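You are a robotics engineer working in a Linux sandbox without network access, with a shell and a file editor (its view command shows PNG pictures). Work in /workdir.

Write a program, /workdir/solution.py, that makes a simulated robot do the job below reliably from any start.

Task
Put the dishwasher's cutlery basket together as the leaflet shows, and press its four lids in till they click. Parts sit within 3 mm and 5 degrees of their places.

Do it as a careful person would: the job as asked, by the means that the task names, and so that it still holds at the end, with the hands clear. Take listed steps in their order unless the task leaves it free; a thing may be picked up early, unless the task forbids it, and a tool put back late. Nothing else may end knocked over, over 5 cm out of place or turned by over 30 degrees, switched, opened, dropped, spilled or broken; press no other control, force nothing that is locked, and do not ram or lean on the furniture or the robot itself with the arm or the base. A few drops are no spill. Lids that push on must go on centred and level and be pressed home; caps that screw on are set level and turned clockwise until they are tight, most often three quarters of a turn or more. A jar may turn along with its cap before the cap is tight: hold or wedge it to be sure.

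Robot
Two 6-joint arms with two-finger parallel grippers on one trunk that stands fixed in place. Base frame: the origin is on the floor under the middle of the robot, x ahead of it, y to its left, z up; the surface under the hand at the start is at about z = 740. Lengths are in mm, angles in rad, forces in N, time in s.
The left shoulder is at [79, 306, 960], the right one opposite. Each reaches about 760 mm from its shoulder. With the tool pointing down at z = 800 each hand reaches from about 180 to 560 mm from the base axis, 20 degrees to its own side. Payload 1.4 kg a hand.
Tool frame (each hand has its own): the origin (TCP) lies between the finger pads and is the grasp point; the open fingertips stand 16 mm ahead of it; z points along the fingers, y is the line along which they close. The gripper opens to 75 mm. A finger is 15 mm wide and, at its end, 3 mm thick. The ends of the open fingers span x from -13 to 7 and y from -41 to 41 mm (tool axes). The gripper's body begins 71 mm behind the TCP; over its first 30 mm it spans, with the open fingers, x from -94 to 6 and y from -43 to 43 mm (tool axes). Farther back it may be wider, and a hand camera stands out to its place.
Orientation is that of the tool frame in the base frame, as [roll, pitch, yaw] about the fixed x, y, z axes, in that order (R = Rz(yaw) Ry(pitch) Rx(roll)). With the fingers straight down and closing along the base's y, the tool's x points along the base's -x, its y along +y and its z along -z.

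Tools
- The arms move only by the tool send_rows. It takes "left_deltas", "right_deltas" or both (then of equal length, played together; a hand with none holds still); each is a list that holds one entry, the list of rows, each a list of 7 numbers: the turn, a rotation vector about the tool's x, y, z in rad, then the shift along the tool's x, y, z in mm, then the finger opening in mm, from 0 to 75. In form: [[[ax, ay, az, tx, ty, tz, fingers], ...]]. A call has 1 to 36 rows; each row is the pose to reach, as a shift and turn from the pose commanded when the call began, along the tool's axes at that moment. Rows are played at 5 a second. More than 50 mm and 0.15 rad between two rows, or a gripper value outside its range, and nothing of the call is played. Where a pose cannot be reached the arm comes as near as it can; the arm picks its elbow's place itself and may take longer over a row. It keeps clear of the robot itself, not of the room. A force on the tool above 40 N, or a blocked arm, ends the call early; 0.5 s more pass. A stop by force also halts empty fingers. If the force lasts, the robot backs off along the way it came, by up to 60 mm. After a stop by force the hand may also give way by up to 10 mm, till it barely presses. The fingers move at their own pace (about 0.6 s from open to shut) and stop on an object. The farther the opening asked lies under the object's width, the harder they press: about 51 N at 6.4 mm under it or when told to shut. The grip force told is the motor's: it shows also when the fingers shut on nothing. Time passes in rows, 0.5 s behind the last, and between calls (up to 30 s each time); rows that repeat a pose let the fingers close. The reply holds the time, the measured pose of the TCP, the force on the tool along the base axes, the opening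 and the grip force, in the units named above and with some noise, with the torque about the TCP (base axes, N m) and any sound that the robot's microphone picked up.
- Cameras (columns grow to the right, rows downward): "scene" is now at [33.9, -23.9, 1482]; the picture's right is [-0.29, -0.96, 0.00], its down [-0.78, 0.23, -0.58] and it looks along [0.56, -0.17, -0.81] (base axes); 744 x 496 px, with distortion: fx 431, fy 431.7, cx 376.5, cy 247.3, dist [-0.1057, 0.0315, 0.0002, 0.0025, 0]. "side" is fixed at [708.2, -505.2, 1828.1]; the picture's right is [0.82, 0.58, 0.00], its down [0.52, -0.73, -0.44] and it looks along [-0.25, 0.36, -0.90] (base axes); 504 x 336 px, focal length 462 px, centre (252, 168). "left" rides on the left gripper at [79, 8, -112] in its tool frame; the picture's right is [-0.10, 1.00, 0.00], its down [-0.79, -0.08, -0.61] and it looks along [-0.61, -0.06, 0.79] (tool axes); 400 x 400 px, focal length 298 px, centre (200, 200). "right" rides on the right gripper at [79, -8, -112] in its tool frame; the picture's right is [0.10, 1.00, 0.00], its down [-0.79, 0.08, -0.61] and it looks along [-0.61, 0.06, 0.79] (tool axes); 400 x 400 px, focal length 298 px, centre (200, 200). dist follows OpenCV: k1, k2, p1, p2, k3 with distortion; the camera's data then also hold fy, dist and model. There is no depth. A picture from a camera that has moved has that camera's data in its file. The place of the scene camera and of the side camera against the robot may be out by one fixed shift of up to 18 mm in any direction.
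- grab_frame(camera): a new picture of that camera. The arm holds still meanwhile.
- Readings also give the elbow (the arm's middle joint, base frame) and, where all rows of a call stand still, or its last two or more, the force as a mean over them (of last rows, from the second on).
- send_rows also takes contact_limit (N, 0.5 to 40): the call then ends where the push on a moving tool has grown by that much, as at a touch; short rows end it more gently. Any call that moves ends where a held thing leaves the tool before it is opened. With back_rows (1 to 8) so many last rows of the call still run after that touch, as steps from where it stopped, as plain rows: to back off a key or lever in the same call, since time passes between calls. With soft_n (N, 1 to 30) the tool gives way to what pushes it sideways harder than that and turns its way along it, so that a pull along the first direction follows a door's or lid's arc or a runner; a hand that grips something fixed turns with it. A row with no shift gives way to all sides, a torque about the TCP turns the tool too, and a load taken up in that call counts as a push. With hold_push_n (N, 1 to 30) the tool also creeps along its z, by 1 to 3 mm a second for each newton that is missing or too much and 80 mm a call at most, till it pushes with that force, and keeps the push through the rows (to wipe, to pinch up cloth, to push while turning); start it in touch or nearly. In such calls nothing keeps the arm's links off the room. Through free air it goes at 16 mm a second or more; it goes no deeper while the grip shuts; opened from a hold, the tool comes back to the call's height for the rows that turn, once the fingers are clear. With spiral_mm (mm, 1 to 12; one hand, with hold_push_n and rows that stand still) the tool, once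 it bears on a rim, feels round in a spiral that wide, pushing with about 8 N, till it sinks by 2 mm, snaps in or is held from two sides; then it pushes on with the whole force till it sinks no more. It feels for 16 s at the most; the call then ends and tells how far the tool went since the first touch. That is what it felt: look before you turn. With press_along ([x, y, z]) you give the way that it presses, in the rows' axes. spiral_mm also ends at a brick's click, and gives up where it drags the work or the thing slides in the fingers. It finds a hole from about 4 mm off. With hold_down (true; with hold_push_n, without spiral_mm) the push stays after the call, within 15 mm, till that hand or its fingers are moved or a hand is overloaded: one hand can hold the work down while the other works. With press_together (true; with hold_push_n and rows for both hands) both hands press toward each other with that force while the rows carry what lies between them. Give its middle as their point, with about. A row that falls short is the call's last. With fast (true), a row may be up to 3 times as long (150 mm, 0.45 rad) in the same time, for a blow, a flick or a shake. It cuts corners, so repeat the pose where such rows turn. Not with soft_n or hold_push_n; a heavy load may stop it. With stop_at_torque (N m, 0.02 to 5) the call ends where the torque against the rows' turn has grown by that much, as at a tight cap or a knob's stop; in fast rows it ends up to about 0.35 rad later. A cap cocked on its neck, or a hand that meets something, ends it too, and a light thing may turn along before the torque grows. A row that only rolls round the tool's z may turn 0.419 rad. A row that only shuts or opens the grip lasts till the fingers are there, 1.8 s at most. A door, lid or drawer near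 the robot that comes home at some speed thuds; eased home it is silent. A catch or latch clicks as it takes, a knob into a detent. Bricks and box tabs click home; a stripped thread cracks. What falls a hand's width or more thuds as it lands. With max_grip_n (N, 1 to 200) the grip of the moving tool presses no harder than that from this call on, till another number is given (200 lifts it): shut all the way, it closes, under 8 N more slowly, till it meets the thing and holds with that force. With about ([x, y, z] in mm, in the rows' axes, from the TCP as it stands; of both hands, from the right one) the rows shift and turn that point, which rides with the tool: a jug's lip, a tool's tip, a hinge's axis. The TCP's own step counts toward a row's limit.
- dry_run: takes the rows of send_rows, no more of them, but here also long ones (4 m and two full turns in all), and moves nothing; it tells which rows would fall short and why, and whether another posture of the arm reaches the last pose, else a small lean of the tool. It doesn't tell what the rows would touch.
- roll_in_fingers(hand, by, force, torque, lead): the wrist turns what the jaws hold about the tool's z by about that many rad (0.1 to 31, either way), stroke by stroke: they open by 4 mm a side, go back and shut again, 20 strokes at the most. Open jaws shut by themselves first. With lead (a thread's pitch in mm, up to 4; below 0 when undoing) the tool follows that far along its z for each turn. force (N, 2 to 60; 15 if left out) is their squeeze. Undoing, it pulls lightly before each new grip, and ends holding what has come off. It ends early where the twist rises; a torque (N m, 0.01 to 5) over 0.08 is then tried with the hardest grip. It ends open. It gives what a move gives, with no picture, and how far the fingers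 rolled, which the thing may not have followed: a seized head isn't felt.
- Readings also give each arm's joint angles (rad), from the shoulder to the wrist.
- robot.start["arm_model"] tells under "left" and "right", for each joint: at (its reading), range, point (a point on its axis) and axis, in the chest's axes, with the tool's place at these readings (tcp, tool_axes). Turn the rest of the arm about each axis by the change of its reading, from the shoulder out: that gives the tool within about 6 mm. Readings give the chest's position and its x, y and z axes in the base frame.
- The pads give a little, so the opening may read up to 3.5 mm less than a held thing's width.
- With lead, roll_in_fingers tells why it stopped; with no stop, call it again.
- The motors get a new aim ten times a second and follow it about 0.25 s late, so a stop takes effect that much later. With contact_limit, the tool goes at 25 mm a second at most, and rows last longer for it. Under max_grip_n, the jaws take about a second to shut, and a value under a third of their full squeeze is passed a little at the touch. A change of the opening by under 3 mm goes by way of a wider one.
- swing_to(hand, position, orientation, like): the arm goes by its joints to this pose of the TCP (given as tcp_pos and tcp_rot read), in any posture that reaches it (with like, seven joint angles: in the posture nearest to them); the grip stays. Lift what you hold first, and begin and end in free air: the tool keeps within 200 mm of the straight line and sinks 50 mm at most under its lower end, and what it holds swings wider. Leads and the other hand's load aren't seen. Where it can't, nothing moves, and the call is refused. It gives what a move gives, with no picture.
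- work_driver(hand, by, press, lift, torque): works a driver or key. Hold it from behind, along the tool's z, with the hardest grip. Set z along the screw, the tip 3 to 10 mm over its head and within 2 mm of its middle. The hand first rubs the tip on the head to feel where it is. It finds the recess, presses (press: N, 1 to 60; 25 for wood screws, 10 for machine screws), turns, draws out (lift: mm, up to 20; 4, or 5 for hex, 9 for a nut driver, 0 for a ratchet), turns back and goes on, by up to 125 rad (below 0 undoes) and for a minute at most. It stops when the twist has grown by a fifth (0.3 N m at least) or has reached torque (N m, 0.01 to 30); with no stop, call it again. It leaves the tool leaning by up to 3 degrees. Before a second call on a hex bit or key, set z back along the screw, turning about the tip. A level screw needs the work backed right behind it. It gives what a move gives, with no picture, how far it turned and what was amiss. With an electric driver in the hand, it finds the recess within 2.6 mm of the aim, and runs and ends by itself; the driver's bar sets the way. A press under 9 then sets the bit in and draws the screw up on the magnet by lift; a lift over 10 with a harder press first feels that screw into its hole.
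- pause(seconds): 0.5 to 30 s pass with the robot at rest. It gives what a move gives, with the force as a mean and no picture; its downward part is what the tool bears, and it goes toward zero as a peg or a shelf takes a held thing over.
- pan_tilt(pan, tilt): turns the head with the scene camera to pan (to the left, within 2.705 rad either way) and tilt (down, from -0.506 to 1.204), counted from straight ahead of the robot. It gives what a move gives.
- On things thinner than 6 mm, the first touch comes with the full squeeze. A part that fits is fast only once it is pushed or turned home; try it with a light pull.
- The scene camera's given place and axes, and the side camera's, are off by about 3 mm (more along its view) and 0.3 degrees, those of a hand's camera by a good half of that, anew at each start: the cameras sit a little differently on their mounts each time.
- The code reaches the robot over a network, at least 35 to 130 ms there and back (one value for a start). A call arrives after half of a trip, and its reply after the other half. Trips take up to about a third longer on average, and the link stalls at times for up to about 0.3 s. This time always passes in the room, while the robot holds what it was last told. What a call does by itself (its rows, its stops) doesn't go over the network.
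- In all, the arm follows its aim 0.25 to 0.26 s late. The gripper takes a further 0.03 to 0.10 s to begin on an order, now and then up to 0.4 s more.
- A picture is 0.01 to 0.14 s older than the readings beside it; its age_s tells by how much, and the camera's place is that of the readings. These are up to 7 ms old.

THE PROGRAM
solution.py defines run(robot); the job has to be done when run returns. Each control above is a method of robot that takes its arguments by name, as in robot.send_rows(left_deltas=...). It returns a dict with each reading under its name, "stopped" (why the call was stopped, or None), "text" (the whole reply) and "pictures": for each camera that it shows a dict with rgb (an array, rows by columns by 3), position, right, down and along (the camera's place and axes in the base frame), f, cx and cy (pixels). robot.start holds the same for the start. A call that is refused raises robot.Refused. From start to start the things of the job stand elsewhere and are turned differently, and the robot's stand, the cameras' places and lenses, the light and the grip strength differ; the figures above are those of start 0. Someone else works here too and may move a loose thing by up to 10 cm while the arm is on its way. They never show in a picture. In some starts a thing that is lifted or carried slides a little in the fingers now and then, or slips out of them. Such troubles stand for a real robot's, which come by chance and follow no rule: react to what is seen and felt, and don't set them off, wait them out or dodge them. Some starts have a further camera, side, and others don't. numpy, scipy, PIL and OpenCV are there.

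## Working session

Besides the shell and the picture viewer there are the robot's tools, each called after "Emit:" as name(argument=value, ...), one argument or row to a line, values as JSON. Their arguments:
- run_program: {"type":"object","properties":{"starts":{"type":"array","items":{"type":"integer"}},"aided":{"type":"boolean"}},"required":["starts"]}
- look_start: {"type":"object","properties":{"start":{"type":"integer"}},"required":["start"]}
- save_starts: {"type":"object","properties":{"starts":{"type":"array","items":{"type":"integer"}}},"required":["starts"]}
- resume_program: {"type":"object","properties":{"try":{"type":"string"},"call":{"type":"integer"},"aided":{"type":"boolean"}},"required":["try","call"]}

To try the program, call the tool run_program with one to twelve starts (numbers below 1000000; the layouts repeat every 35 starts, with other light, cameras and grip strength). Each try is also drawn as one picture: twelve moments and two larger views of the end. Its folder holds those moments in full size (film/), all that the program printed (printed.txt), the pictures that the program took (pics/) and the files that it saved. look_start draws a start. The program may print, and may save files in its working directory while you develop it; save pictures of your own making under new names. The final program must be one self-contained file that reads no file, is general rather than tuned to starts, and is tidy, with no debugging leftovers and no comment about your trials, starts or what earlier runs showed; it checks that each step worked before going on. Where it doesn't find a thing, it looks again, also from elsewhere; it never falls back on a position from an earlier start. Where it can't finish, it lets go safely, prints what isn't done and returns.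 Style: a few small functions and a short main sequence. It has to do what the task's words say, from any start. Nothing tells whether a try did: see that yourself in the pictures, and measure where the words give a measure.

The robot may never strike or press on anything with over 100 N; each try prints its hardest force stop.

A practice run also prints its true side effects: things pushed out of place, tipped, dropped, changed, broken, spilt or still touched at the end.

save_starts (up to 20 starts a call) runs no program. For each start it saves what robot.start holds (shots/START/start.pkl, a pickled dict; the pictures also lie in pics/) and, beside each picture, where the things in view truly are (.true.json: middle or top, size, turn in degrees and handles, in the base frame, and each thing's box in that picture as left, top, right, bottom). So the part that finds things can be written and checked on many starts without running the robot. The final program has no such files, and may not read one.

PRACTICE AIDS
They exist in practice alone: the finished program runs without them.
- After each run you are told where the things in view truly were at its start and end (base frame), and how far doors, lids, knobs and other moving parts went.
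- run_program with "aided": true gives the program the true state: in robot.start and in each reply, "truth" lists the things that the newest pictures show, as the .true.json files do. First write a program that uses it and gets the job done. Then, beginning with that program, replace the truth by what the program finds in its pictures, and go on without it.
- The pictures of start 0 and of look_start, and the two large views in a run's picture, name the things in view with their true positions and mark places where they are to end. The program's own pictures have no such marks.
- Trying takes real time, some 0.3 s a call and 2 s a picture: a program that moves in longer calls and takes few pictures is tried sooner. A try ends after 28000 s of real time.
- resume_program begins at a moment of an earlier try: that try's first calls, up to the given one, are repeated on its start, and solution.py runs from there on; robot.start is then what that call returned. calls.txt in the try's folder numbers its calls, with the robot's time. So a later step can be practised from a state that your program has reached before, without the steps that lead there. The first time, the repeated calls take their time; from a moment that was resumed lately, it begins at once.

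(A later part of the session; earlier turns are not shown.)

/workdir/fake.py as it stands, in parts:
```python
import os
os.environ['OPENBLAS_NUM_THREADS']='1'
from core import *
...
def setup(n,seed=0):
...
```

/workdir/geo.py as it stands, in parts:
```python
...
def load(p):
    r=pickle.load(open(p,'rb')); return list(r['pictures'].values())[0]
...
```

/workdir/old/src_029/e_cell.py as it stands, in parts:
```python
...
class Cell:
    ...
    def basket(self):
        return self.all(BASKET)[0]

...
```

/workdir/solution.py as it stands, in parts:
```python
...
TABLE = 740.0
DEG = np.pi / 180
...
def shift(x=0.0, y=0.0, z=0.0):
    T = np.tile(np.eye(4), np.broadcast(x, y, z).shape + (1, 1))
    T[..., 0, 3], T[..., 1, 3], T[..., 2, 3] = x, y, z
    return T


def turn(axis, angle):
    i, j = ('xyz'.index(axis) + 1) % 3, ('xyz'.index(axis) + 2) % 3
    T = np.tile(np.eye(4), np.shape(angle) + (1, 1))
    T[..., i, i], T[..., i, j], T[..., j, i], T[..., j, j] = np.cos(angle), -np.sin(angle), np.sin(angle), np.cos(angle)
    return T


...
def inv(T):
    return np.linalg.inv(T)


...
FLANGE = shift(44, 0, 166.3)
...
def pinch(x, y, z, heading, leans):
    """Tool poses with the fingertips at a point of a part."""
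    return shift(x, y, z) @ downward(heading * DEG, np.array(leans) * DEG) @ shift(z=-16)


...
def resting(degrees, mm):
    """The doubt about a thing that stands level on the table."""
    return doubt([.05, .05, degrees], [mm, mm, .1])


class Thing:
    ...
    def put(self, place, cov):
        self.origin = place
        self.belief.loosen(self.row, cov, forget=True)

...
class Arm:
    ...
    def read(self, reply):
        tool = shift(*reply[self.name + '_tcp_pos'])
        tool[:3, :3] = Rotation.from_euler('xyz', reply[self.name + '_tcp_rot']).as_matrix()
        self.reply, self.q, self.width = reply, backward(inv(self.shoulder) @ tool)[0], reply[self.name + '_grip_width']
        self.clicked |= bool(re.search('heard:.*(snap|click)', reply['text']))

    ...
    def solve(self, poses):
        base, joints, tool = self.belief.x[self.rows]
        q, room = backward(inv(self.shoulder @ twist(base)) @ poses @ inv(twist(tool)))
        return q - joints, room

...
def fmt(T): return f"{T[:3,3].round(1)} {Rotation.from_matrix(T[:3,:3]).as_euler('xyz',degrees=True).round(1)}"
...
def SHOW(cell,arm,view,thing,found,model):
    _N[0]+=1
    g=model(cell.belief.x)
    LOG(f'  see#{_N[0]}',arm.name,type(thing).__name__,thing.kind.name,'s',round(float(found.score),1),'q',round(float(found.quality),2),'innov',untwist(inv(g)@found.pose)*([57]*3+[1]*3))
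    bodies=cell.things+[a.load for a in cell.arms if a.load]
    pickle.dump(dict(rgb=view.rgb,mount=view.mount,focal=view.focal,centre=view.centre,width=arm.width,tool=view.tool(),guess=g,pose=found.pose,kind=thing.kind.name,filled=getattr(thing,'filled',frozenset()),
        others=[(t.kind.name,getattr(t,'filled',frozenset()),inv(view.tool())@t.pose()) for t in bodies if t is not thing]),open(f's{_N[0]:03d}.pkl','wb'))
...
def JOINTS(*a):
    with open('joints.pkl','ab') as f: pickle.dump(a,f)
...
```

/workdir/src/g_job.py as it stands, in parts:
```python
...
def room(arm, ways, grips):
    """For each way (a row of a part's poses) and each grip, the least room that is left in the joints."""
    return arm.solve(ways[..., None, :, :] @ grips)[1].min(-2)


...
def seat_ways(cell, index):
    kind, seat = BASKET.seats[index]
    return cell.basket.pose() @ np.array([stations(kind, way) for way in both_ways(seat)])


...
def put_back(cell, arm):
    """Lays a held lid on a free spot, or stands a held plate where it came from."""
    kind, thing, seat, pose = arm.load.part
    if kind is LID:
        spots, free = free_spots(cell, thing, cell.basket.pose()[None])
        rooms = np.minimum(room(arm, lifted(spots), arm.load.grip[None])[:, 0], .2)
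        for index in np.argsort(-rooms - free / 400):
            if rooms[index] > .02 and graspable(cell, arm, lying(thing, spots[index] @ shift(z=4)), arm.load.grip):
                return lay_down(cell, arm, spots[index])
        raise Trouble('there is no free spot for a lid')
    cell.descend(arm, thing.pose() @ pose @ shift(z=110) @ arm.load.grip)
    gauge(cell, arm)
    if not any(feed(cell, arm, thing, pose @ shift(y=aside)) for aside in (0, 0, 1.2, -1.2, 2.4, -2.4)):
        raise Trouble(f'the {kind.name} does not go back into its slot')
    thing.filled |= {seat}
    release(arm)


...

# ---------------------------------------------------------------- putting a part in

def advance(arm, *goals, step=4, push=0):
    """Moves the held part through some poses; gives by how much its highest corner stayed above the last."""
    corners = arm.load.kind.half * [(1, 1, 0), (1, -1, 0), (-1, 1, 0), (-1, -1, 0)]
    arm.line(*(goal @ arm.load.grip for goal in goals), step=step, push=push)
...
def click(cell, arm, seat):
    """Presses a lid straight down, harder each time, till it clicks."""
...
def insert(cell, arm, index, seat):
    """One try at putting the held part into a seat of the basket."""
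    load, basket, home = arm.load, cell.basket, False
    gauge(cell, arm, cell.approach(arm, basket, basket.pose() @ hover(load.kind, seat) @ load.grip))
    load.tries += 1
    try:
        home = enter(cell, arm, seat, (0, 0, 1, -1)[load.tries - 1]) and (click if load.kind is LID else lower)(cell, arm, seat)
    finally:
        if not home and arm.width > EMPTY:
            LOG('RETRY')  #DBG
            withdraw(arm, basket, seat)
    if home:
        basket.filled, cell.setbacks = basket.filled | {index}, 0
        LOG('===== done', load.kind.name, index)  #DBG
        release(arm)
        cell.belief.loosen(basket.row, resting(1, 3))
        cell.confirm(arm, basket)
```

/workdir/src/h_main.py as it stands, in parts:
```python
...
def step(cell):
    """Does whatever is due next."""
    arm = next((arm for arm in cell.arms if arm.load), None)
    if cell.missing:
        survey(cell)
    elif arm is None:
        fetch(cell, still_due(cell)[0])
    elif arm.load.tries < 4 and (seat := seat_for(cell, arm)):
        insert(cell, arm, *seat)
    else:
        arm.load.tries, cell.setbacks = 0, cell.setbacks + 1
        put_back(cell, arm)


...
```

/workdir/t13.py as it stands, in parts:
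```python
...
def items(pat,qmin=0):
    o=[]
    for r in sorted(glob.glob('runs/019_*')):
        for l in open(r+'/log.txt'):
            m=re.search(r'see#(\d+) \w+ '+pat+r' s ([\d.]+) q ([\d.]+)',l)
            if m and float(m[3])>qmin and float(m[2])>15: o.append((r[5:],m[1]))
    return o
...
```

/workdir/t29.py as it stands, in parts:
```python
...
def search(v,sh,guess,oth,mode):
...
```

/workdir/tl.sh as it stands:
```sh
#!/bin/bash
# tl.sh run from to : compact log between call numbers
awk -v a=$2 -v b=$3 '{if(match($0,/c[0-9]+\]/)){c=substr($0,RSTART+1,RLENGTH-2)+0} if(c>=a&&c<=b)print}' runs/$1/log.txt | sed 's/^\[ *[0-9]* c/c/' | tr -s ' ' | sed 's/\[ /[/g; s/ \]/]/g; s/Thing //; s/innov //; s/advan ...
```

```bash
cd /workdir && grep -h "RESULT" runs/034_*/log.txt runs/035_*/log.txt runs/036_*/log.txt | sed 's/^.*RESULT//' | cut -c1-330; ./tl.sh 035_start1 322 330 170 | head -12; grep -h "^3[23][0-9] " runs/035_start1/calls.txt | sed -n 6,11p | tr '\n' ';'; python3 - <<'E'
import glob,re
out={'divider':[],'handle':[]}
for p in glob.glob('runs/02[589]_*/log.txt')+glob.glob('runs/03[78]_*/log.txt'):
    k=None;last=None
    for l in open(p):
        m=re.search(r'plan \w+ (\w+)',l)
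        if m: k=m[1];last=(0,0)
        if 'gauge' in l and k in out:
            v=[float(x) for x in re.findall(r'-?\d+\.\d*(?:e-?\d+)?',l.split('gauge')[1])]
            if last==(0,0): out[k].append((round(v[1]),round(v[5]),p[5:-8].replace('_start',':')))
            last=1
for k,v in out.items(): print(k,len(v),sorted(x for x in v if abs(x[0])>2 or abs(x[1])>3))
E
```

```text
 B(4,0)(4,0)(5,1) A(6,4)(6,3)(7,3) <B the stand is not where it was> <A the stand is not where it was> <B the stand is not where it was> <A the stand is not where it was> <B the stand is not where it was> <A the stand is not where it was> <B the stand is not where it was> <A the stand is not where it was> <B the stand is not whe
 B(0,0)(0,0)(1,0) A(0,0)(0,0)(0,0) B(1,0)(0,1)(0,1) A(1,0)(4,3)(5,3) B(1,2)(1,2)(1,2) <B the stand is not where it was> Trouble('the stand is not where it was')
 B(0,0)(2,1)(2,1) A(-1,0)(1,0)(1,0) <B the stand is not where it was> <A the right arm was stopped on its way> <B the stand is not where it was> <A the stand is not where it was> <B the stand is not where it was> <A the right arm was stopped on its way> <B the stand is not where it was> <A the stand is not where it was> <B the s
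 B(0,0)(7,1)(7,1) <B the stand is not where it was> Trouble('the stand is not where it was')
 B(-1,1)(-1,0)(0,0) <B the stand is not where it was> A(0,0)(4,3)(5,3) B(0,1)(0,0)(0,0) A(0,0)(-1,-1)(0,-1) B(0,0)(1,1)(1,1) <A the handle slipped out of the right hand>
 B(1,0)(2,-1)(2,-1) A(1,0)(1,0)(1,0) <B the stand is not where it was> <A the stand is not where it was> <B the stand is not where it was> <A the right arm was stopped on its way> <B the stand is not where it was> <A the right arm was stopped on its way> <B the stand is not where it was> <A the right arm was stopped on its way> 
 B -0/-0 -1/-0; A -0/-0 -2/-0; B -1/-0 -1/2; A -1/0 -2/-1; B -0/-1 -2/-0; A -0/-1 -1/-1; B -0/-0 -1/-0; <the handle slipped out of the right hand> Trouble('the handle slipped out of the right hand')
 <the basket is not where it was> B -2/1 -3/0; A -1/-0 -1/-1; B -1/3 -3/2; A -1/-0 -2/-0; B -1/-0 -2/-0; A -1/1 -2/0; B -0/-0 -2/1; A -1/-0 -1/0; B -2/1 -2/-1; A 0/-0 -0/0; B -0/-0 -1/-1; A -1/-0 -1/-0; B 0/-0 0/0; A -1/-1 -1/-0; B -1/-0 -1/-1; A -0/0 -0/-0; B 0/1 -1/2; A -1/-1 -1/-1; B -1/-0 -1/0; A -0/-1 -1/-0;
 <the lid is not where it was> Bfar A -2/-0 -2/-1; retry TypeError('Value after * must be an iterable, not NoneType')
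 <the lid is not where it was> B -1/-0 -4/-0; <the basket is not where it was> <the basket is not where it was> <the basket is not where it was> <the basket is not where it was> <the basket is not where it was> <the basket is not where it was> Trouble('gave up')
 B -1/1 -2/-0; A -1/-0 -3/-1; B -2/1 -3/-1; A -1/-0 -2/-0; B -1/-0 -3/3; A -1/-0 -3/-0; B -1/-1 -1/-1; A 0/-0 -1/-1; B -1/-0 -1/-0; A -0/-0 -2/-1; B -1/-0 -1/-0; A -0/-1 -2/-1; B -0/0 -1/-1; A -1/-1 -1/-1; B 0/0 -1/-1; A 1/-1 1/-1; B -0/-0 -0/-1; A 0/-1 -1/-0; B -1/-0 -0/-0; A 1/-0 -0/1;
 B -1/-0 -1/1; A -0/-0 -1/-1; B -0/1 -1/0; A -0/-0 -1/-1; TypeError('Value after * must be an iterable, not NoneType')
 d13 d32 h14 h15 <the handle does not go back into its slot> <the handle does not go back into its slot> <the handle does not go back into its slot> h191 drop48 [([450.0, -254.0, 757.0], 101)] drop189 [([341.0, 4.0, 741.0], 90)]
 <the divider does not go back into its slot> d76 d32 h15 <the handle does not go back into its slot> h93 h13 drop189 [([485.0, -249.0, 801.0], 55)] drop123 [([497.0, 205.0, 749.0], 90)]
 <the divider does not go back into its slot> d66 <the divider does not go back into its slot> d86 h23 h13 h13 drop161 [([417.0, -139.0, 791.0], 41)] drop59 []
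 <the divider does not go back into its slot> <the divider does not go back into its slot> d118 d34 h14 <the handle does not go back into its slot> h80 h24 drop127 [([316.0, -177.0, 755.0], 81)] drop148 [([507.0, 229.0, 796.0], 31)]
 d14 d34 h16 h14 h15 drop112 [([468.0, -133.0, 761.0], 96)] drop92 [([548.0, 160.0, 796.0], 31)]
 d35 d13 h59 h16 h14 drop82 [([453.0, -344.0, 783.0], 76)] drop179 [([556.0, 29.0, 746.0], 90)]
 d13 d14 <the handle does not go back into its slot> <the handle does not go back into its slot> <the handle does not go back into its slot> h186 h13 <the handle does not go back into its slot> h66 drop175 [] drop155 []
 <the divider does not go back into its slot> d62 d31 <the handle does not go back into its slot> h77 h40 h14 drop116 [([513.0, -283.0, 780.0], 75)] drop67 [([486.0, 169.0, 796.0], 31)]
c322] gauge [0.11 0.26 -0.09 0.15 -0.04 0.13] width 8.7
c326] see#152 right basket s 22.3 q 0.44 [0.01 -0.08 -0.2 1.6 -1.5 0.2]
c330] TROUBLE the handle slipped out of the right hand
c330] Traceback (most recent call last):
 File "solution.py", line 1460, in run
 attempt(seat)
 ~~~~~~~^^^^^^
 File "solution.py", line 1433, in attempt
 return f()
 File "solution.py", line 1444, in seat
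 insert(cell,arm,*seat_for(cell,arm))
 ~~~~~~^^^^^^^^^^^^^^^^^^^^^^^^^^^^^^
325 528.2 s send_rows;326 528.4 s grab_frame;327 529.5 s send_rows;328 530.6 s send_rows;329 531.7 s send_rows;330 532.9 s send_rows;divider 184 [(0, -4, '028:36'), (1, 5, '029:1021'), (3, 1, '025:1'), (3, 2, '028:31'), (3, 2, '037:1028'), (3, 2, '037:1032'), (3, 2, '037:1034'), (3, 2, '038:1028'), (3, 4, '029:1021'), (3, 4, '029:1026'), (3, 5, '038:1032'), (4, 3, '038:1042'), (4, 5, '037:1029'), (4, 7, '038:1043'), (5, 2, '029:1015'), (5, 4, '037:1029'), (5, 5, '028:27'), (7, 4, '037:1032')]
handle 56 [(4, 10, '038:1039'), (5, 3, '025:1'), (8, 13, '037:1033'), (10, 15, '038:1032')]
```

```bash
cd /workdir && python3 - <<'E'
def sub(f,a,b):
    s=open(f).read();assert s.count(a)==1,(f,a);open(f,'w').write(s.replace(a,b))
sub('src/g_job.py',"(0, 0, 1, -1)[load.tries - 1]","ASIDES[load.tries - 1]")
sub('src/g_job.py',"""# ---------------------------------------------------------------- putting a part in
""","""# ---------------------------------------------------------------- putting a part in

ASIDES = (0, 0, 1, -1, 0, 2, -2)  # mm by which one try after the other is aimed to the side

""")
sub('src/g_job.py',"for aside in (0, 0, 1.2, -1.2, 2.4, -2.4)):","for aside in ASIDES):")
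sub('src/h_main.py',"arm.load.tries < 4","arm.load.tries < len(ASIDES)")
E
cat > final.sh <<'E'
#!/bin/bash
# final build: no debugging lines
cd /workdir; (cat src/0_doc.txt; cat src/[a-z]_*.py | grep -v '#DBG') > solution.py; python3 -m py_compile solution.py && grep -n "LOG\|SHOW\|JOINTS\|fmt(\|open(" solution.py; wc -l solution.py
E
chmod +x final.sh; cat > src/0_doc.txt <<'E'
"""Puts the cutlery basket together: three dividers, then the handle, then four lids pressed in till they click.

The parts are found and followed by fitting their edges to the pictures of the hand cameras. A Kalman filter takes from
these fits where the things stand, how a part lies in the fingers, and by how much the arms' readings are off.
"""
E
cat > t34.py <<'E'
import os
os.environ['OPENBLAS_NUM_THREADS']='1'
from fake import *
LAID=turn('x',np.pi/2)
G=np.array([inv(LAID)@g for h in (0,180) for g in pinch(0,-127.75,-3,h,range(-30,31,15))])
robot,cell=setup(3)
cell.things=[cell.basket];cell.basket.filled=frozenset({0,1,2})
for x,y,a in [(437,63,180),(417,95,-116),(459,-16,77),(442,-112,-119),(475,-11,-90),(410,-98,16),(475,74,-133),(487,84,-107),(457,-96,-119),(468,19,-91),(429,-75,-95),(435,-41,62),(398,-70,0)]:
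    cell.basket.put(shift(x,y,TABLE)@turn('z',a*DEG),resting(1,1));ways=seat_ways(cell,3);o=[]
    for arm in cell.arms:
        r=room(arm,ways,G);q=arm.solve(ways[:,:1]@G)[0]
        wr=(ways[:,:1]@G@inv(FLANGE)@shift(z=-37))[...,0,3]
        o.append(arm.name[0]+str(np.where(r>.03,r*100,0).round().astype(int).tolist()).replace(' ',''))
    print(x,y,a,*o)
E
python3 t34.py
```

```text
437 63 180 l[[0,0,0,0,0,0,0,0,0,0],[0,0,10,0,0,0,0,0,0,0]] r[[0,0,0,13,0,0,11,28,12,0],[0,0,0,0,0,0,0,0,0,0]]
417 95 -116 l[[0,0,0,0,0,0,0,0,0,0],[0,0,0,0,0,0,0,0,0,0]] r[[0,0,0,0,0,0,0,0,0,0],[0,0,0,15,28,0,15,0,0,0]]
459 -16 77 l[[0,0,0,0,5,19,17,0,0,0],[0,0,0,0,0,0,0,0,0,0]] r[[0,5,20,4,0,0,0,0,7,0],[0,0,0,0,0,0,0,0,0,0]]
442 -112 -119 l[[0,0,0,0,0,0,0,0,0,0],[9,0,0,5,16,35,27,13,4,0]] r[[0,0,0,0,0,0,0,0,0,0],[0,0,7,0,0,0,0,0,0,0]]
475 -11 -90 l[[0,0,0,0,0,0,0,0,0,0],[0,0,0,5,0,0,26,17,0,0]] r[[0,0,0,0,0,0,0,0,0,0],[4,27,10,0,0,0,0,0,0,5]]
410 -98 16 l[[21,24,9,0,0,0,0,0,0,12],[0,0,0,0,0,0,0,0,0,0]] r[[0,0,0,0,0,0,0,0,0,0],[0,0,0,0,0,0,0,0,0,0]]
475 74 -133 l[[0,0,0,0,0,0,0,0,0,0],[10,0,0,0,0,0,0,0,0,0]] r[[9,0,0,0,0,0,0,0,0,7],[0,0,0,0,24,20,0,0,0,0]]
487 84 -107 l[[0,0,0,0,0,0,0,0,0,0],[0,0,0,0,0,7,0,0,0,0]] r[[0,0,0,0,0,0,0,0,0,0],[0,0,18,43,26,7,16,22,0,0]]
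457 -96 -119 l[[0,0,0,0,0,0,0,0,0,0],[10,0,0,4,14,38,25,11,0,0]] r[[0,0,0,0,0,0,0,0,0,0],[0,0,13,0,0,0,0,0,0,0]]
468 19 -91 l[[0,0,0,0,0,0,0,0,0,0],[0,0,0,0,6,5,22,6,0,0]] r[[0,0,0,0,0,0,0,0,0,0],[0,23,19,4,0,0,0,0,6,0]]
429 -75 -95 l[[0,0,0,0,0,0,0,0,0,0],[0,0,0,10,0,0,20,23,8,0]] r[[0,0,0,0,0,0,0,0,0,0],[0,5,0,0,0,0,0,0,0,0]]
435 -41 62 l[[0,0,0,0,0,21,5,0,0,0],[0,0,0,0,0,0,0,0,0,0]] r[[0,0,3,8,0,0,0,0,0,0],[0,0,0,0,0,0,0,0,0,0]]
398 -70 0 l[[0,16,17,0,0,0,0,0,4,0],[0,0,0,0,0,0,0,0,0,0]] r[[0,0,0,0,0,0,0,0,0,0],[0,0,0,0,0,0,0,0,0,0]]
```

```bash
cd /workdir && grep -n "ASIDES" src/*.py | cut -c1-140 && ./final.sh && cp -r src old/src_039 && cp solution.py old/final_039.py
```

```text
src/g_job.py:289:    if not any(feed(cell, arm, thing, pose @ shift(y=aside)) for aside in ASIDES):
src/g_job.py:346:ASIDES = (0, 0, 1, -1, 0, 2, -2)  # mm by which one try after the other is aimed to the side
src/g_job.py:448:        home = enter(cell, arm, seat, ASIDES[load.tries - 1]) and (click if load.kind is LID else lower)(cell, arm, seat)
src/h_main.py:35:    elif arm.load.tries < len(ASIDES) and (seat := seat_for(cell, arm)):
1395 solution.py
```

Emit:
run_program(
  starts=[1049,1050,1051,1052,1053,1054,1055,1056,1057,1058,1059,1060],
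)

```text
start 1049: the program ran to its end; ended at 537 s after 311 calls; force stops 0; side effects: none; picture: runs/039_start1049/film.png
truly, at the start (base frame, mm): dishwasher cutlery basket middle [480.0, -113.0, 787.0], turned -116.0 degrees; basket divider middle [448.0, 131.0, 787.0], turned -3.0 degrees; basket divider middle [446.0, 91.0, 787.0], turned -3.0 degrees; basket divider middle [444.0, 52.0, 787.0], turned -3.0 degrees; basket handle middle [499.0, -333.0, 813.0], turned -19.0 degrees; slotted basket lid middle [578.0, 133.0, 751.0], turned 99.0 degrees; slotted basket lid middle [343.0, 61.0, 751.0], turned 89.0 degrees; slotted basket lid middle [289.0, -167.0, 751.0], turned -73.0 degrees; slotted basket lid middle [308.0, -313.0, 751.0], turned 153.0 degrees; gear cover middle [278.0, 451.0, 752.0], turned -90.0 degrees; bronze foot bearing middle [375.0, 406.0, 746.0], turned -90.0 degrees; thumb nut middle [375.0, 466.0, 747.0], turned -90.0 degrees; toothed window arm middle [274.0, 280.0, 746.0], turned -88.0 degrees; toothed window arm middle [358.0, 280.0, 746.0], turned -93.0 degrees; spacer ring middle [450.0, 261.0, 744.0], turned -90.0 degrees; handle stand middle [499.0, -333.0, 751.0], turned -19.0 degrees
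truly, at the end (base frame, mm): dishwasher cutlery basket middle [435.0, -116.0, 787.0], turned -120.0 degrees; basket divider middle [459.0, -73.0, 785.0], turned -30.0 degrees; basket divider middle [435.0, -116.0, 785.0], turned -30.0 degrees; basket divider middle [410.0, -158.0, 785.0], turned -30.0 degrees; basket handle middle [435.0, -115.0, 811.0], turned 60.0 degrees; slotted basket lid middle [438.0, -58.0, 838.0], turned 59.0 degrees; slotted basket lid middle [484.0, -85.0, 838.0], turned 59.0 degrees; slotted basket lid middle [386.0, -146.0, 838.0], turned 59.0 degrees; slotted basket lid middle [432.0, -174.0, 838.0], turned 60.0 degrees; toothed window arm middle [358.0, 280.0, 746.0], turned -93.0 degrees; spacer ring middle [450.0, 261.0, 744.0], turned -90.0 degrees; bamboo linen tray middle [450.0, -555.0, 762.0], turned -90.0 degrees; handle stand middle [499.0, -334.0, 751.0], turned -19.0 degrees; gear top plate middle [278.0, 651.0, 748.0], turned -92.0 degrees; spacer ring middle [450.0, 203.0, 744.0], turned -90.0 degrees; track shoe middle [510.0, 261.0, 746.0], turned -90.0 degrees
trouble: the lid is not where it was
the basket is put together

start 1050: the program ran to its end; ended at 587 s after 341 calls; force stops 0; side effects: none; picture: runs/039_start1050/film.png
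truly, at the start (base frame, mm): dishwasher cutlery basket middle [560.0, -107.0, 787.0], turned -95.0 degrees; basket divider middle [535.0, 136.0, 787.0], turned 9.0 degrees; basket divider middle [542.0, 97.0, 787.0], turned 9.0 degrees; basket divider middle [548.0, 57.0, 787.0], turned 9.0 degrees; basket handle middle [528.0, -315.0, 813.0], turned 27.0 degrees; slotted basket lid middle [314.0, 127.0, 751.0], turned -176.0 degrees; slotted basket lid middle [417.0, -120.0, 751.0], turned -117.0 degrees; slotted basket lid middle [350.0, -226.0, 751.0], turned 9.0 degrees; slotted basket lid middle [372.0, -321.0, 751.0], turned 4.0 degrees; gear cover middle [328.0, 451.0, 752.0], turned -90.0 degrees; toothed window arm middle [324.0, 280.0, 746.0], turned -88.0 degrees; bronze foot bearing middle [425.0, 406.0, 746.0], turned -90.0 degrees; thumb nut middle [425.0, 466.0, 747.0], turned -90.0 degrees; toothed window arm middle [408.0, 280.0, 746.0], turned -93.0 degrees; spacer ring middle [500.0, 261.0, 744.0], turned -90.0 degrees; handle stand middle [528.0, -315.0, 751.0], turned 27.0 degrees
truly, at the end (base frame, mm): dishwasher cutlery basket middle [424.0, -78.0, 787.0], turned -104.0 degrees; basket divider middle [435.0, -31.0, 785.0], turned -14.0 degrees; basket divider middle [424.0, -78.0, 785.0], turned -13.0 degrees; basket divider middle [412.0, -126.0, 785.0], turned -13.0 degrees; basket handle middle [424.0, -78.0, 811.0], turned 77.0 degrees; slotted basket lid middle [410.0, -22.0, 838.0], turned -104.0 degrees; slotted basket lid middle [386.0, -122.0, 838.0], turned -103.0 degrees; slotted basket lid middle [438.0, -134.0, 838.0], turned 77.0 degrees; slotted basket lid middle [462.0, -34.0, 838.0], turned -103.0 degrees; gear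 cover middle [328.0, 451.0, 752.0], turned -90.0 degrees; toothed window arm middle [324.0, 280.0, 746.0], turned -88.0 degrees; bronze foot bearing middle [425.0, 406.0, 746.0], turned -90.0 degrees; thumb nut middle [425.0, 466.0, 747.0], turned -90.0 degrees; toothed window arm middle [408.0, 280.0, 746.0], turned -93.0 degrees; gear top plate middle [328.0, 651.0, 748.0], turned -92.0 degrees; spacer ring middle [500.0, 261.0, 744.0], turned -90.0 degrees
trouble: the lid is not where it was
trouble: the lid does not come down on the table
the basket is put together

start 1051: the program ran to its end; ended at 3391 s after 2500 calls; force stops 0; side effects: none; picture: runs/039_start1051/film.png
truly, at the start (base frame, mm): dishwasher cutlery basket middle [430.0, -94.0, 787.0], turned 34.0 degrees; basket divider middle [415.0, 136.0, 787.0], turned 4.0 degrees; basket divider middle [418.0, 96.0, 787.0], turned 4.0 degrees; basket divider middle [421.0, 56.0, 787.0], turned 4.0 degrees; basket handle middle [438.0, -308.0, 813.0], turned 0.0 degrees; slotted basket lid middle [209.0, -135.0, 751.0], turned -16.0 degrees; slotted basket lid middle [231.0, 149.0, 751.0], turned -131.0 degrees; slotted basket lid middle [223.0, 34.0, 751.0], turned 98.0 degrees; slotted basket lid middle [274.0, -276.0, 751.0], turned -119.0 degrees; bronze foot bearing middle [325.0, 456.0, 746.0], turned -90.0 degrees; toothed window arm middle [308.0, 330.0, 746.0], turned -93.0 degrees; gear cover middle [228.0, 501.0, 752.0], turned -90.0 degrees; thumb nut middle [325.0, 516.0, 747.0], turned -90.0 degrees; toothed window arm middle [224.0, 330.0, 746.0], turned -88.0 degrees; handle stand middle [438.0, -308.0, 751.0], turned 0.0 degrees; spacer ring middle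 [400.0, 311.0, 744.0], turned -90.0 degrees
truly, at the end (base frame, mm): dishwasher cutlery basket middle [443.0, -51.0, 787.0], turned 5.0 degrees; basket divider middle [417.0, 130.0, 787.0], turned 4.0 degrees; basket divider middle [419.0, 90.0, 787.0], turned 4.0 degrees; basket divider middle [493.0, -47.0, 765.0], turned -85.0 degrees; basket handle middle [438.0, -308.0, 813.0], turned 0.0 degrees; slotted basket lid middle [209.0, -135.0, 751.0], turned -16.0 degrees; slotted basket lid middle [231.0, 149.0, 751.0], turned -131.0 degrees; slotted basket lid middle [223.0, 34.0, 751.0], turned 98.0 degrees; slotted basket lid middle [274.0, -276.0, 751.0], turned -119.0 degrees; gear cover middle [228.0, 501.0, 752.0], turned -90.0 degrees; toothed window arm middle [224.0, 330.0, 746.0], turned -88.0 degrees; toothed window arm middle [308.0, 330.0, 746.0], turned -93.0 degrees; bronze foot bearing middle [325.0, 456.0, 746.0], turned -90.0 degrees; thumb nut middle [325.0, 516.0, 747.0], turned -90.0 degrees; spacer ring middle [400.0, 311.0, 744.0], turned -90.0 degrees; bamboo linen tray middle [400.0, -505.0, 762.0], turned -90.0 degrees
trouble: the divider slipped out of the right hand
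trouble: the divider does not go back into its slot
trouble: the divider does not go back into its slot
not put in: divider, divider, divider, handle, lid, lid, lid, lid

start 1052: the program ran to its end; ended at 542 s after 311 calls; force stops 0; side effects: none; picture: runs/039_start1052/film.png
truly, at the start (base frame, mm): dishwasher cutlery basket middle [498.0, 5.0, 787.0], turned -64.0 degrees; basket divider middle [488.0, 287.0, 787.0], turned -16.0 degrees; basket divider middle [476.0, 249.0, 787.0], turned -16.0 degrees; basket divider middle [465.0, 211.0, 787.0], turned -16.0 degrees; basket handle middle [498.0, -187.0, 813.0], turned 2.0 degrees; slotted basket lid middle [297.0, 210.0, 751.0], turned 18.0 degrees; slotted basket lid middle [269.0, 108.0, 751.0], turned -80.0 degrees; slotted basket lid middle [328.0, -8.0, 751.0], turned 136.0 degrees; slotted basket lid middle [342.0, -132.0, 751.0], turned -100.0 degrees; toothed window arm middle [274.0, 430.0, 746.0], turned -88.0 degrees; toothed window arm middle [358.0, 430.0, 746.0], turned -93.0 degrees; gear cover middle [278.0, 601.0, 752.0], turned -90.0 degrees; bronze foot bearing middle [375.0, 556.0, 746.0], turned -90.0 degrees; thumb nut middle [375.0, 616.0, 747.0], turned -90.0 degrees; spacer ring middle [450.0, 411.0, 744.0], turned -90.0 degrees; spacer ring middle [450.0, 353.0, 744.0], turned -90.0 degrees
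truly, at the end (base frame, mm): dishwasher cutlery basket middle [475.0, 0.0, 787.0], turned -91.0 degrees; basket divider middle [477.0, 50.0, 785.0], turned -2.0 degrees; basket divider middle [475.0, 1.0, 785.0], turned -1.0 degrees; basket divider middle [474.0, -49.0, 785.0], turned -1.0 degrees; basket handle middle [475.0, 0.0, 811.0], turned 89.0 degrees; slotted basket lid middle [447.0, -50.0, 838.0], turned 88.0 degrees; slotted basket lid middle [449.0, 53.0, 838.0], turned 89.0 degrees; slotted basket lid middle [503.0, 51.0, 838.0], turned 88.0 degrees; slotted basket lid middle [500.0, -52.0, 838.0], turned -91.0 degrees; toothed window arm middle [274.0, 430.0, 746.0], turned -88.0 degrees; toothed window arm middle [358.0, 430.0, 746.0], turned -93.0 degrees; bamboo linen tray middle [450.0, -405.0, 762.0], turned -90.0 degrees; gear cover middle [278.0, 601.0, 752.0], turned -90.0 degrees; thumb nut middle [375.0, 616.0, 747.0], turned -90.0 degrees; divider stand middle [476.0, 249.0, 751.0], turned -17.0 degrees; handle stand middle [498.0, -188.0, 751.0], turned 2.0 degrees
the basket is put together

start 1053: the program ran to its end; ended at 561 s after 324 calls; force stops 0; side effects: none; picture: runs/039_start1053/film.png
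truly, at the start (base frame, mm): dishwasher cutlery basket middle [560.0, -34.0, 787.0], turned -89.0 degrees; basket divider middle [541.0, 187.0, 787.0], turned 0.0 degrees; basket divider middle [541.0, 147.0, 787.0], turned 0.0 degrees; basket divider middle [542.0, 107.0, 787.0], turned 0.0 degrees; basket handle middle [545.0, -309.0, 813.0], turned -6.0 degrees; slotted basket lid middle [396.0, 180.0, 751.0], turned 28.0 degrees; slotted basket lid middle [300.0, 27.0, 751.0], turned -88.0 degrees; slotted basket lid middle [423.0, -98.0, 751.0], turned -92.0 degrees; slotted basket lid middle [323.0, -163.0, 751.0], turned -75.0 degrees; gear cover middle [328.0, 501.0, 752.0], turned -90.0 degrees; toothed window arm middle [323.0, 330.0, 746.0], turned -88.0 degrees; bronze foot bearing middle [425.0, 456.0, 746.0], turned -90.0 degrees; toothed window arm middle [407.0, 330.0, 746.0], turned -93.0 degrees; thumb nut middle [425.0, 516.0, 747.0], turned -90.0 degrees; spacer ring middle [500.0, 311.0, 744.0], turned -90.0 degrees; gear top plate middle [328.0, 701.0, 748.0], turned -92.0 degrees
truly, at the end (base frame, mm): dishwasher cutlery basket middle [450.0, -58.0, 787.0], turned -103.0 degrees; basket divider middle [460.0, -10.0, 785.0], turned -13.0 degrees; basket divider middle [450.0, -58.0, 785.0], turned -13.0 degrees; basket divider middle [439.0, -106.0, 785.0], turned -13.0 degrees; basket handle middle [449.0, -58.0, 811.0], turned 77.0 degrees; slotted basket lid middle [435.0, -2.0, 838.0], turned 77.0 degrees; slotted basket lid middle [464.0, -114.0, 838.0], turned -103.0 degrees; slotted basket lid middle [487.0, -14.0, 838.0], turned -103.0 degrees; slotted basket lid middle [412.0, -102.0, 838.0], turned -103.0 degrees; toothed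 window arm middle [323.0, 330.0, 746.0], turned -88.0 degrees; gear cover middle [328.0, 501.0, 752.0], turned -90.0 degrees; toothed window arm middle [407.0, 330.0, 746.0], turned -93.0 degrees; bronze foot bearing middle [425.0, 456.0, 746.0], turned -90.0 degrees; thumb nut middle [425.0, 516.0, 747.0], turned -90.0 degrees; bamboo linen tray middle [500.0, -505.0, 762.0], turned -90.0 degrees; spacer ring middle [500.0, 311.0, 744.0], turned -90.0 degrees
the basket is put together

start 1054: the program ran to its end; ended at 602 s after 357 calls; force stops 0; side effects: none; picture: runs/039_start1054/film.png
truly, at the start (base frame, mm): dishwasher cutlery basket middle [530.0, -61.0, 787.0], turned -89.0 degrees; basket divider middle [512.0, 177.0, 787.0], turned 17.0 degrees; basket divider middle [523.0, 139.0, 787.0], turned 17.0 degrees; basket divider middle [535.0, 101.0, 787.0], turned 17.0 degrees; basket handle middle [561.0, -246.0, 813.0], turned -4.0 degrees; slotted basket lid middle [339.0, 183.0, 751.0], turned 123.0 degrees; slotted basket lid middle [379.0, 33.0, 751.0], turned -54.0 degrees; slotted basket lid middle [345.0, -148.0, 751.0], turned 136.0 degrees; slotted basket lid middle [353.0, -267.0, 751.0], turned 38.0 degrees; gear cover middle [328.0, 501.0, 752.0], turned -90.0 degrees; toothed window arm middle [324.0, 330.0, 746.0], turned -88.0 degrees; bronze foot bearing middle [425.0, 456.0, 746.0], turned -90.0 degrees; toothed window arm middle [408.0, 330.0, 746.0], turned -93.0 degrees; thumb nut middle [425.0, 516.0, 747.0], turned -90.0 degrees; handle stand middle [561.0, -246.0, 751.0], turned -4.0 degrees; spacer ring middle [500.0, 311.0, 744.0], turned -90.0 degrees
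truly, at the end (base frame, mm): dishwasher cutlery basket middle [438.0, -55.0, 787.0], turned -103.0 degrees; basket divider middle [449.0, -7.0, 785.0], turned -12.0 degrees; basket divider middle [438.0, -55.0, 785.0], turned -12.0 degrees; basket divider middle [428.0, -103.0, 785.0], turned -13.0 degrees; basket handle middle [438.0, -55.0, 811.0], turned 78.0 degrees; slotted basket lid middle [424.0, 1.0, 838.0], turned 77.0 degrees; slotted basket lid middle [476.0, -11.0, 838.0], turned 77.0 degrees; slotted basket lid middle [401.0, -100.0, 838.0], turned -102.0 degrees; slotted basket lid middle [453.0, -111.0, 838.0], turned 78.0 degrees; toothed window arm middle [324.0, 330.0, 746.0], turned -88.0 degrees; gear cover middle [328.0, 501.0, 752.0], turned -90.0 degrees; toothed window arm middle [408.0, 330.0, 746.0], turned -93.0 degrees; bronze foot bearing middle [425.0, 456.0, 746.0], turned -90.0 degrees; thumb nut middle [425.0, 516.0, 747.0], turned -90.0 degrees; spacer ring middle [500.0, 311.0, 744.0], turned -90.0 degrees; bamboo linen tray middle [500.0, -505.0, 762.0], turned -90.0 degrees
the basket is put together

start 1055: the program ran to its end; ended at 561 s after 321 calls; force stops 0; side effects: none; picture: runs/039_start1055/film.png
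truly, at the start (base frame, mm): dishwasher cutlery basket middle [565.0, -23.0, 787.0], turned -3.0 degrees; basket divider middle [487.0, 294.0, 787.0], turned -1.0 degrees; basket divider middle [486.0, 254.0, 787.0], turned -1.0 degrees; basket divider middle [485.0, 214.0, 787.0], turned -1.0 degrees; basket handle middle [563.0, -160.0, 813.0], turned -6.0 degrees; slotted basket lid middle [603.0, 128.0, 751.0], turned 31.0 degrees; slotted basket lid middle [444.0, 128.0, 751.0], turned -149.0 degrees; slotted basket lid middle [376.0, 14.0, 751.0], turned -176.0 degrees; slotted basket lid middle [374.0, -134.0, 751.0], turned -104.0 degrees; toothed window arm middle [373.0, 430.0, 746.0], turned -88.0 degrees; gear cover middle [378.0, 601.0, 752.0], turned -90.0 degrees; toothed window arm middle [457.0, 430.0, 746.0], turned -93.0 degrees; handle stand middle [563.0, -160.0, 751.0], turned -6.0 degrees; bronze foot bearing middle [475.0, 556.0, 746.0], turned -90.0 degrees; thumb nut middle [475.0, 616.0, 747.0], turned -90.0 degrees; spacer ring middle [550.0, 411.0, 744.0], turned -90.0 degrees
truly, at the end (base frame, mm): dishwasher cutlery basket middle [455.0, 12.0, 787.0], turned 0.0 degrees; basket divider middle [406.0, 13.0, 785.0], turned -90.0 degrees; basket divider middle [455.0, 12.0, 785.0], turned -90.0 degrees; basket divider middle [503.0, 12.0, 785.0], turned -90.0 degrees; basket handle middle [455.0, 12.0, 811.0], turned 0.0 degrees; slotted basket lid middle [403.0, 39.0, 838.0], turned -1.0 degrees; slotted basket lid middle [506.0, 39.0, 838.0], turned 180.0 degrees; slotted basket lid middle [403.0, -14.0, 838.0], turned 180.0 degrees; slotted basket lid middle [506.0, -15.0, 838.0], turned 0.0 degrees; toothed window arm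 middle [373.0, 430.0, 746.0], turned -88.0 degrees; toothed window arm middle [457.0, 430.0, 746.0], turned -93.0 degrees; gear cover middle [378.0, 601.0, 752.0], turned -90.0 degrees; divider stand middle [486.0, 254.0, 751.0], turned -1.0 degrees; bronze foot bearing middle [475.0, 556.0, 746.0], turned -90.0 degrees; bamboo linen tray middle [550.0, -405.0, 762.0], turned -90.0 degrees; spacer ring middle [550.0, 411.0, 744.0], turned -90.0 degrees
trouble: the lid is not where it was
the basket is put together

start 1056: the program ran to its end; ended at 639 s after 369 calls; force stops 0; side effects: none; picture: runs/039_start1056/film.png
truly, at the start (base frame, mm): dishwasher cutlery basket middle [513.0, -12.0, 787.0], turned 93.0 degrees; basket divider middle [523.0, 243.0, 787.0], turned -1.0 degrees; basket divider middle [522.0, 203.0, 787.0], turned -1.0 degrees; basket divider middle [521.0, 163.0, 787.0], turned -1.0 degrees; basket handle middle [429.0, -224.0, 813.0], turned -29.0 degrees; slotted basket lid middle [385.0, 106.0, 751.0], turned -61.0 degrees; slotted basket lid middle [384.0, -52.0, 751.0], turned 73.0 degrees; slotted basket lid middle [279.0, -95.0, 751.0], turned 160.0 degrees; slotted basket lid middle [274.0, -233.0, 751.0], turned 141.0 degrees; handle stand middle [429.0, -224.0, 751.0], turned -29.0 degrees; toothed window arm middle [273.0, 380.0, 746.0], turned -88.0 degrees; gear cover middle [278.0, 551.0, 752.0], turned -90.0 degrees; toothed window arm middle [357.0, 380.0, 746.0], turned -93.0 degrees; bronze foot bearing middle [375.0, 506.0, 746.0], turned -90.0 degrees; thumb nut middle [375.0, 566.0, 747.0], turned -90.0 degrees; spacer ring middle [450.0, 361.0, 744.0], turned -90.0 degrees
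truly, at the end (base frame, mm): dishwasher cutlery basket middle [484.0, 5.0, 787.0], turned 88.0 degrees; basket divider middle [486.0, 54.0, 785.0], turned -2.0 degrees; basket divider middle [484.0, 6.0, 785.0], turned -2.0 degrees; basket divider middle [482.0, -44.0, 785.0], turned -2.0 degrees; basket handle middle [484.0, 6.0, 811.0], turned 88.0 degrees; slotted basket lid middle [508.0, -47.0, 838.0], turned -92.0 degrees; slotted basket lid middle [455.0, -45.0, 838.0], turned 87.0 degrees; slotted basket lid middle [512.0, 56.0, 838.0], turned -92.0 degrees; slotted basket lid middle [459.0, 58.0, 838.0], turned 88.0 degrees; toothed window arm middle [273.0, 380.0, 746.0], turned -88.0 degrees; toothed window arm middle [357.0, 380.0, 746.0], turned -93.0 degrees; gear cover middle [278.0, 551.0, 752.0], turned -90.0 degrees; bronze foot bearing middle [375.0, 506.0, 746.0], turned -90.0 degrees; spacer ring middle [450.0, 361.0, 744.0], turned -90.0 degrees; thumb nut middle [375.0, 566.0, 747.0], turned -90.0 degrees; bamboo linen tray middle [450.0, -455.0, 762.0], turned -90.0 degrees
trouble: the lid is not where it was
the basket is put together

start 1057: the program ran to its end; ended at 565 s after 332 calls; force stops 0; side effects: none; picture: runs/039_start1057/film.png
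truly, at the start (base frame, mm): dishwasher cutlery basket middle [507.0, -75.0, 787.0], turned -115.0 degrees; basket divider middle [445.0, 198.0, 787.0], turned 0.0 degrees; basket divider middle [445.0, 158.0, 787.0], turned 0.0 degrees; basket divider middle [445.0, 118.0, 787.0], turned 0.0 degrees; basket handle middle [510.0, -274.0, 813.0], turned -7.0 degrees; slotted basket lid middle [304.0, 161.0, 751.0], turned -10.0 degrees; slotted basket lid middle [342.0, -124.0, 751.0], turned 179.0 degrees; slotted basket lid middle [306.0, 26.0, 751.0], turned 165.0 degrees; slotted basket lid middle [355.0, -288.0, 751.0], turned 83.0 degrees; handle stand middle [510.0, -274.0, 751.0], turned -7.0 degrees; divider stand middle [445.0, 158.0, 751.0], turned 0.0 degrees; spacer ring middle [450.0, 253.0, 744.0], turned -90.0 degrees; toothed window arm middle [274.0, 330.0, 746.0], turned -88.0 degrees; toothed window arm middle [358.0, 330.0, 746.0], turned -93.0 degrees; track shoe middle [510.0, 253.0, 746.0], turned -90.0 degrees; spacer ring middle [450.0, 311.0, 744.0], turned -90.0 degrees
truly, at the end (base frame, mm): dishwasher cutlery basket middle [457.0, -48.0, 787.0], turned -93.0 degrees; basket divider middle [459.0, 1.0, 785.0], turned -3.0 degrees; basket divider middle [457.0, -48.0, 785.0], turned -3.0 degrees; basket divider middle [455.0, -97.0, 785.0], turned -3.0 degrees; basket handle middle [457.0, -48.0, 811.0], turned 87.0 degrees; slotted basket lid middle [433.0, 5.0, 838.0], turned 87.0 degrees; slotted basket lid middle [481.0, -101.0, 838.0], turned 87.0 degrees; slotted basket lid middle [487.0, 2.0, 838.0], turned -93.0 degrees; slotted basket lid middle [427.0, -98.0, 838.0], turned 86.0 degrees; toothed window arm middle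 [274.0, 330.0, 746.0], turned -88.0 degrees; gear cover middle [278.0, 501.0, 752.0], turned -90.0 degrees; toothed window arm middle [358.0, 330.0, 746.0], turned -93.0 degrees; bronze foot bearing middle [375.0, 456.0, 746.0], turned -90.0 degrees; thumb nut middle [375.0, 516.0, 747.0], turned -90.0 degrees; spacer ring middle [450.0, 311.0, 744.0], turned -90.0 degrees; bamboo linen tray middle [450.0, -505.0, 762.0], turned -90.0 degrees
the basket is put together

start 1058: the program ran to its end; ended at 520 s after 299 calls; force stops 0; side effects: none; picture: runs/039_start1058/film.png
truly, at the start (base frame, mm): dishwasher cutlery basket middle [489.0, -47.0, 787.0], turned -94.0 degrees; basket divider middle [459.0, 221.0, 787.0], turned 36.0 degrees; basket divider middle [482.0, 189.0, 787.0], turned 36.0 degrees; basket divider middle [506.0, 156.0, 787.0], turned 36.0 degrees; basket handle middle [561.0, -221.0, 813.0], turned -7.0 degrees; slotted basket lid middle [341.0, 229.0, 751.0], turned -157.0 degrees; slotted basket lid middle [355.0, 105.0, 751.0], turned 77.0 degrees; slotted basket lid middle [292.0, -46.0, 751.0], turned 156.0 degrees; slotted basket lid middle [303.0, -221.0, 751.0], turned -61.0 degrees; handle stand middle [561.0, -221.0, 751.0], turned -7.0 degrees; divider stand middle [482.0, 189.0, 751.0], turned 36.0 degrees; spacer ring middle [450.0, 303.0, 744.0], turned -90.0 degrees; bamboo linen tray middle [450.0, -455.0, 762.0], turned -90.0 degrees; toothed window arm middle [273.0, 380.0, 746.0], turned -88.0 degrees; toothed window arm middle [357.0, 380.0, 746.0], turned -93.0 degrees; track shoe middle [510.0, 303.0, 746.0], turned -90.0 degrees
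truly, at the end (base frame, mm): dishwasher cutlery basket middle [443.0, 1.0, 787.0], turned -92.0 degrees; basket divider middle [442.0, -48.0, 785.0], turned -2.0 degrees; basket divider middle [445.0, 51.0, 785.0], turned -2.0 degrees; basket divider middle [443.0, 2.0, 785.0], turned -2.0 degrees; basket handle middle [444.0, 1.0, 811.0], turned 88.0 degrees; slotted basket lid middle [414.0, -49.0, 838.0], turned -92.0 degrees; slotted basket lid middle [419.0, 54.0, 838.0], turned 88.0 degrees; slotted basket lid middle [472.0, 52.0, 838.0], turned -92.0 degrees; slotted basket lid middle [468.0, -51.0, 838.0], turned -92.0 degrees; toothed window arm middle [273.0, 380.0, 746.0], turned -88.0 degrees; toothed window arm middle [357.0, 380.0, 746.0], turned -93.0 degrees; gear cover middle [278.0, 551.0, 752.0], turned -90.0 degrees; bronze foot bearing middle [375.0, 506.0, 746.0], turned -90.0 degrees; bamboo linen tray middle [450.0, -455.0, 762.0], turned -90.0 degrees; spacer ring middle [450.0, 361.0, 744.0], turned -90.0 degrees; thumb nut middle [375.0, 566.0, 747.0], turned -90.0 degrees
trouble: the basket is not where it was
the basket is put together

start 1059: the program ran to its end; ended at 798 s after 482 calls; force stops 0; side effects: none; picture: runs/039_start1059/film.png
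truly, at the start (base frame, mm): dishwasher cutlery basket middle [543.0, -71.0, 787.0], turned -87.0 degrees; basket divider middle [467.0, 162.0, 787.0], turned -26.0 degrees; basket divider middle [450.0, 126.0, 787.0], turned -26.0 degrees; basket divider middle [432.0, 90.0, 787.0], turned -26.0 degrees; basket handle middle [496.0, -286.0, 813.0], turned 11.0 degrees; slotted basket lid middle [305.0, 134.0, 751.0], turned -35.0 degrees; slotted basket lid middle [407.0, -15.0, 751.0], turned 56.0 degrees; slotted basket lid middle [414.0, -180.0, 751.0], turned -100.0 degrees; slotted basket lid middle [321.0, -218.0, 751.0], turned 96.0 degrees; gear cover middle [328.0, 501.0, 752.0], turned -90.0 degrees; toothed window arm middle [324.0, 330.0, 746.0], turned -88.0 degrees; bronze foot bearing middle [425.0, 456.0, 746.0], turned -90.0 degrees; toothed window arm middle [408.0, 330.0, 746.0], turned -93.0 degrees; thumb nut middle [425.0, 516.0, 747.0], turned -90.0 degrees; spacer ring middle [500.0, 311.0, 744.0], turned -90.0 degrees; spacer ring middle [500.0, 253.0, 744.0], turned -90.0 degrees
truly, at the end (base frame, mm): dishwasher cutlery basket middle [449.0, -119.0, 787.0], turned -133.0 degrees; basket divider middle [449.0, -119.0, 785.0], turned -43.0 degrees; basket divider middle [482.0, -83.0, 785.0], turned -43.0 degrees; basket divider middle [416.0, -155.0, 785.0], turned -43.0 degrees; basket handle middle [448.0, -119.0, 811.0], turned 47.0 degrees; slotted basket lid middle [504.0, -99.0, 838.0], turned -133.0 degrees; slotted basket lid middle [464.0, -63.0, 838.0], turned 47.0 degrees; slotted basket lid middle [433.0, -175.0, 838.0], turned 48.0 degrees; slotted basket lid middle [394.0, -138.0, 838.0], turned -133.0 degrees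; toothed window arm middle [324.0, 330.0, 746.0], turned -88.0 degrees; gear cover middle [328.0, 501.0, 752.0], turned -90.0 degrees; toothed window arm middle [408.0, 330.0, 746.0], turned -93.0 degrees; thumb nut middle [425.0, 516.0, 747.0], turned -90.0 degrees; handle stand middle [496.0, -285.0, 751.0], turned 11.0 degrees; bamboo linen tray middle [500.0, -505.0, 762.0], turned -90.0 degrees; spacer ring middle [500.0, 311.0, 744.0], turned -90.0 degrees
the basket is put together

start 1060: the program ran to its end; ended at 570 s after 327 calls; force stops 0; side effects: none; picture: runs/039_start1060/film.png
truly, at the start (base frame, mm): dishwasher cutlery basket middle [536.0, -50.0, 787.0], turned 80.0 degrees; basket divider middle [537.0, 190.0, 787.0], turned 7.0 degrees; basket divider middle [542.0, 151.0, 787.0], turned 7.0 degrees; basket divider middle [547.0, 111.0, 787.0], turned 7.0 degrees; basket handle middle [525.0, -232.0, 813.0], turned 6.0 degrees; slotted basket lid middle [387.0, 159.0, 751.0], turned 11.0 degrees; slotted basket lid middle [401.0, 7.0, 751.0], turned -115.0 degrees; slotted basket lid middle [309.0, 39.0, 751.0], turned 93.0 degrees; slotted basket lid middle [323.0, -177.0, 751.0], turned -174.0 degrees; toothed window arm middle [324.0, 380.0, 746.0], turned -88.0 degrees; gear cover middle [328.0, 551.0, 752.0], turned -90.0 degrees; toothed window arm middle [408.0, 380.0, 746.0], turned -93.0 degrees; bronze foot bearing middle [425.0, 506.0, 746.0], turned -90.0 degrees; thumb nut middle [425.0, 566.0, 747.0], turned -90.0 degrees; handle stand middle [525.0, -232.0, 751.0], turned 6.0 degrees; spacer ring middle [500.0, 361.0, 744.0], turned -90.0 degrees
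truly, at the end (base frame, mm): dishwasher cutlery basket middle [474.0, -34.0, 787.0], turned 80.0 degrees; basket divider middle [465.0, -82.0, 785.0], turned -10.0 degrees; basket divider middle [483.0, 15.0, 785.0], turned -10.0 degrees; basket divider middle [474.0, -34.0, 785.0], turned -10.0 degrees; basket handle middle [474.0, -34.0, 811.0], turned 80.0 degrees; slotted basket lid middle [509.0, 12.0, 838.0], turned 79.0 degrees; slotted basket lid middle [491.0, -89.0, 838.0], turned -100.0 degrees; slotted basket lid middle [438.0, -80.0, 838.0], turned -101.0 degrees; slotted basket lid middle [457.0, 22.0, 838.0], turned -100.0 degrees; toothed window arm middle [324.0, 380.0, 746.0], turned -88.0 degrees; toothed window arm middle [408.0, 380.0, 746.0], turned -93.0 degrees; gear cover middle [328.0, 551.0, 752.0], turned -90.0 degrees; bronze foot bearing middle [425.0, 506.0, 746.0], turned -90.0 degrees; bamboo linen tray middle [500.0, -455.0, 762.0], turned -90.0 degrees; track shoe middle [560.0, 361.0, 746.0], turned -90.0 degrees; track shoe middle [560.0, 303.0, 746.0], turned -90.0 degrees
trouble: the basket is not where it was
the basket is put together
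```

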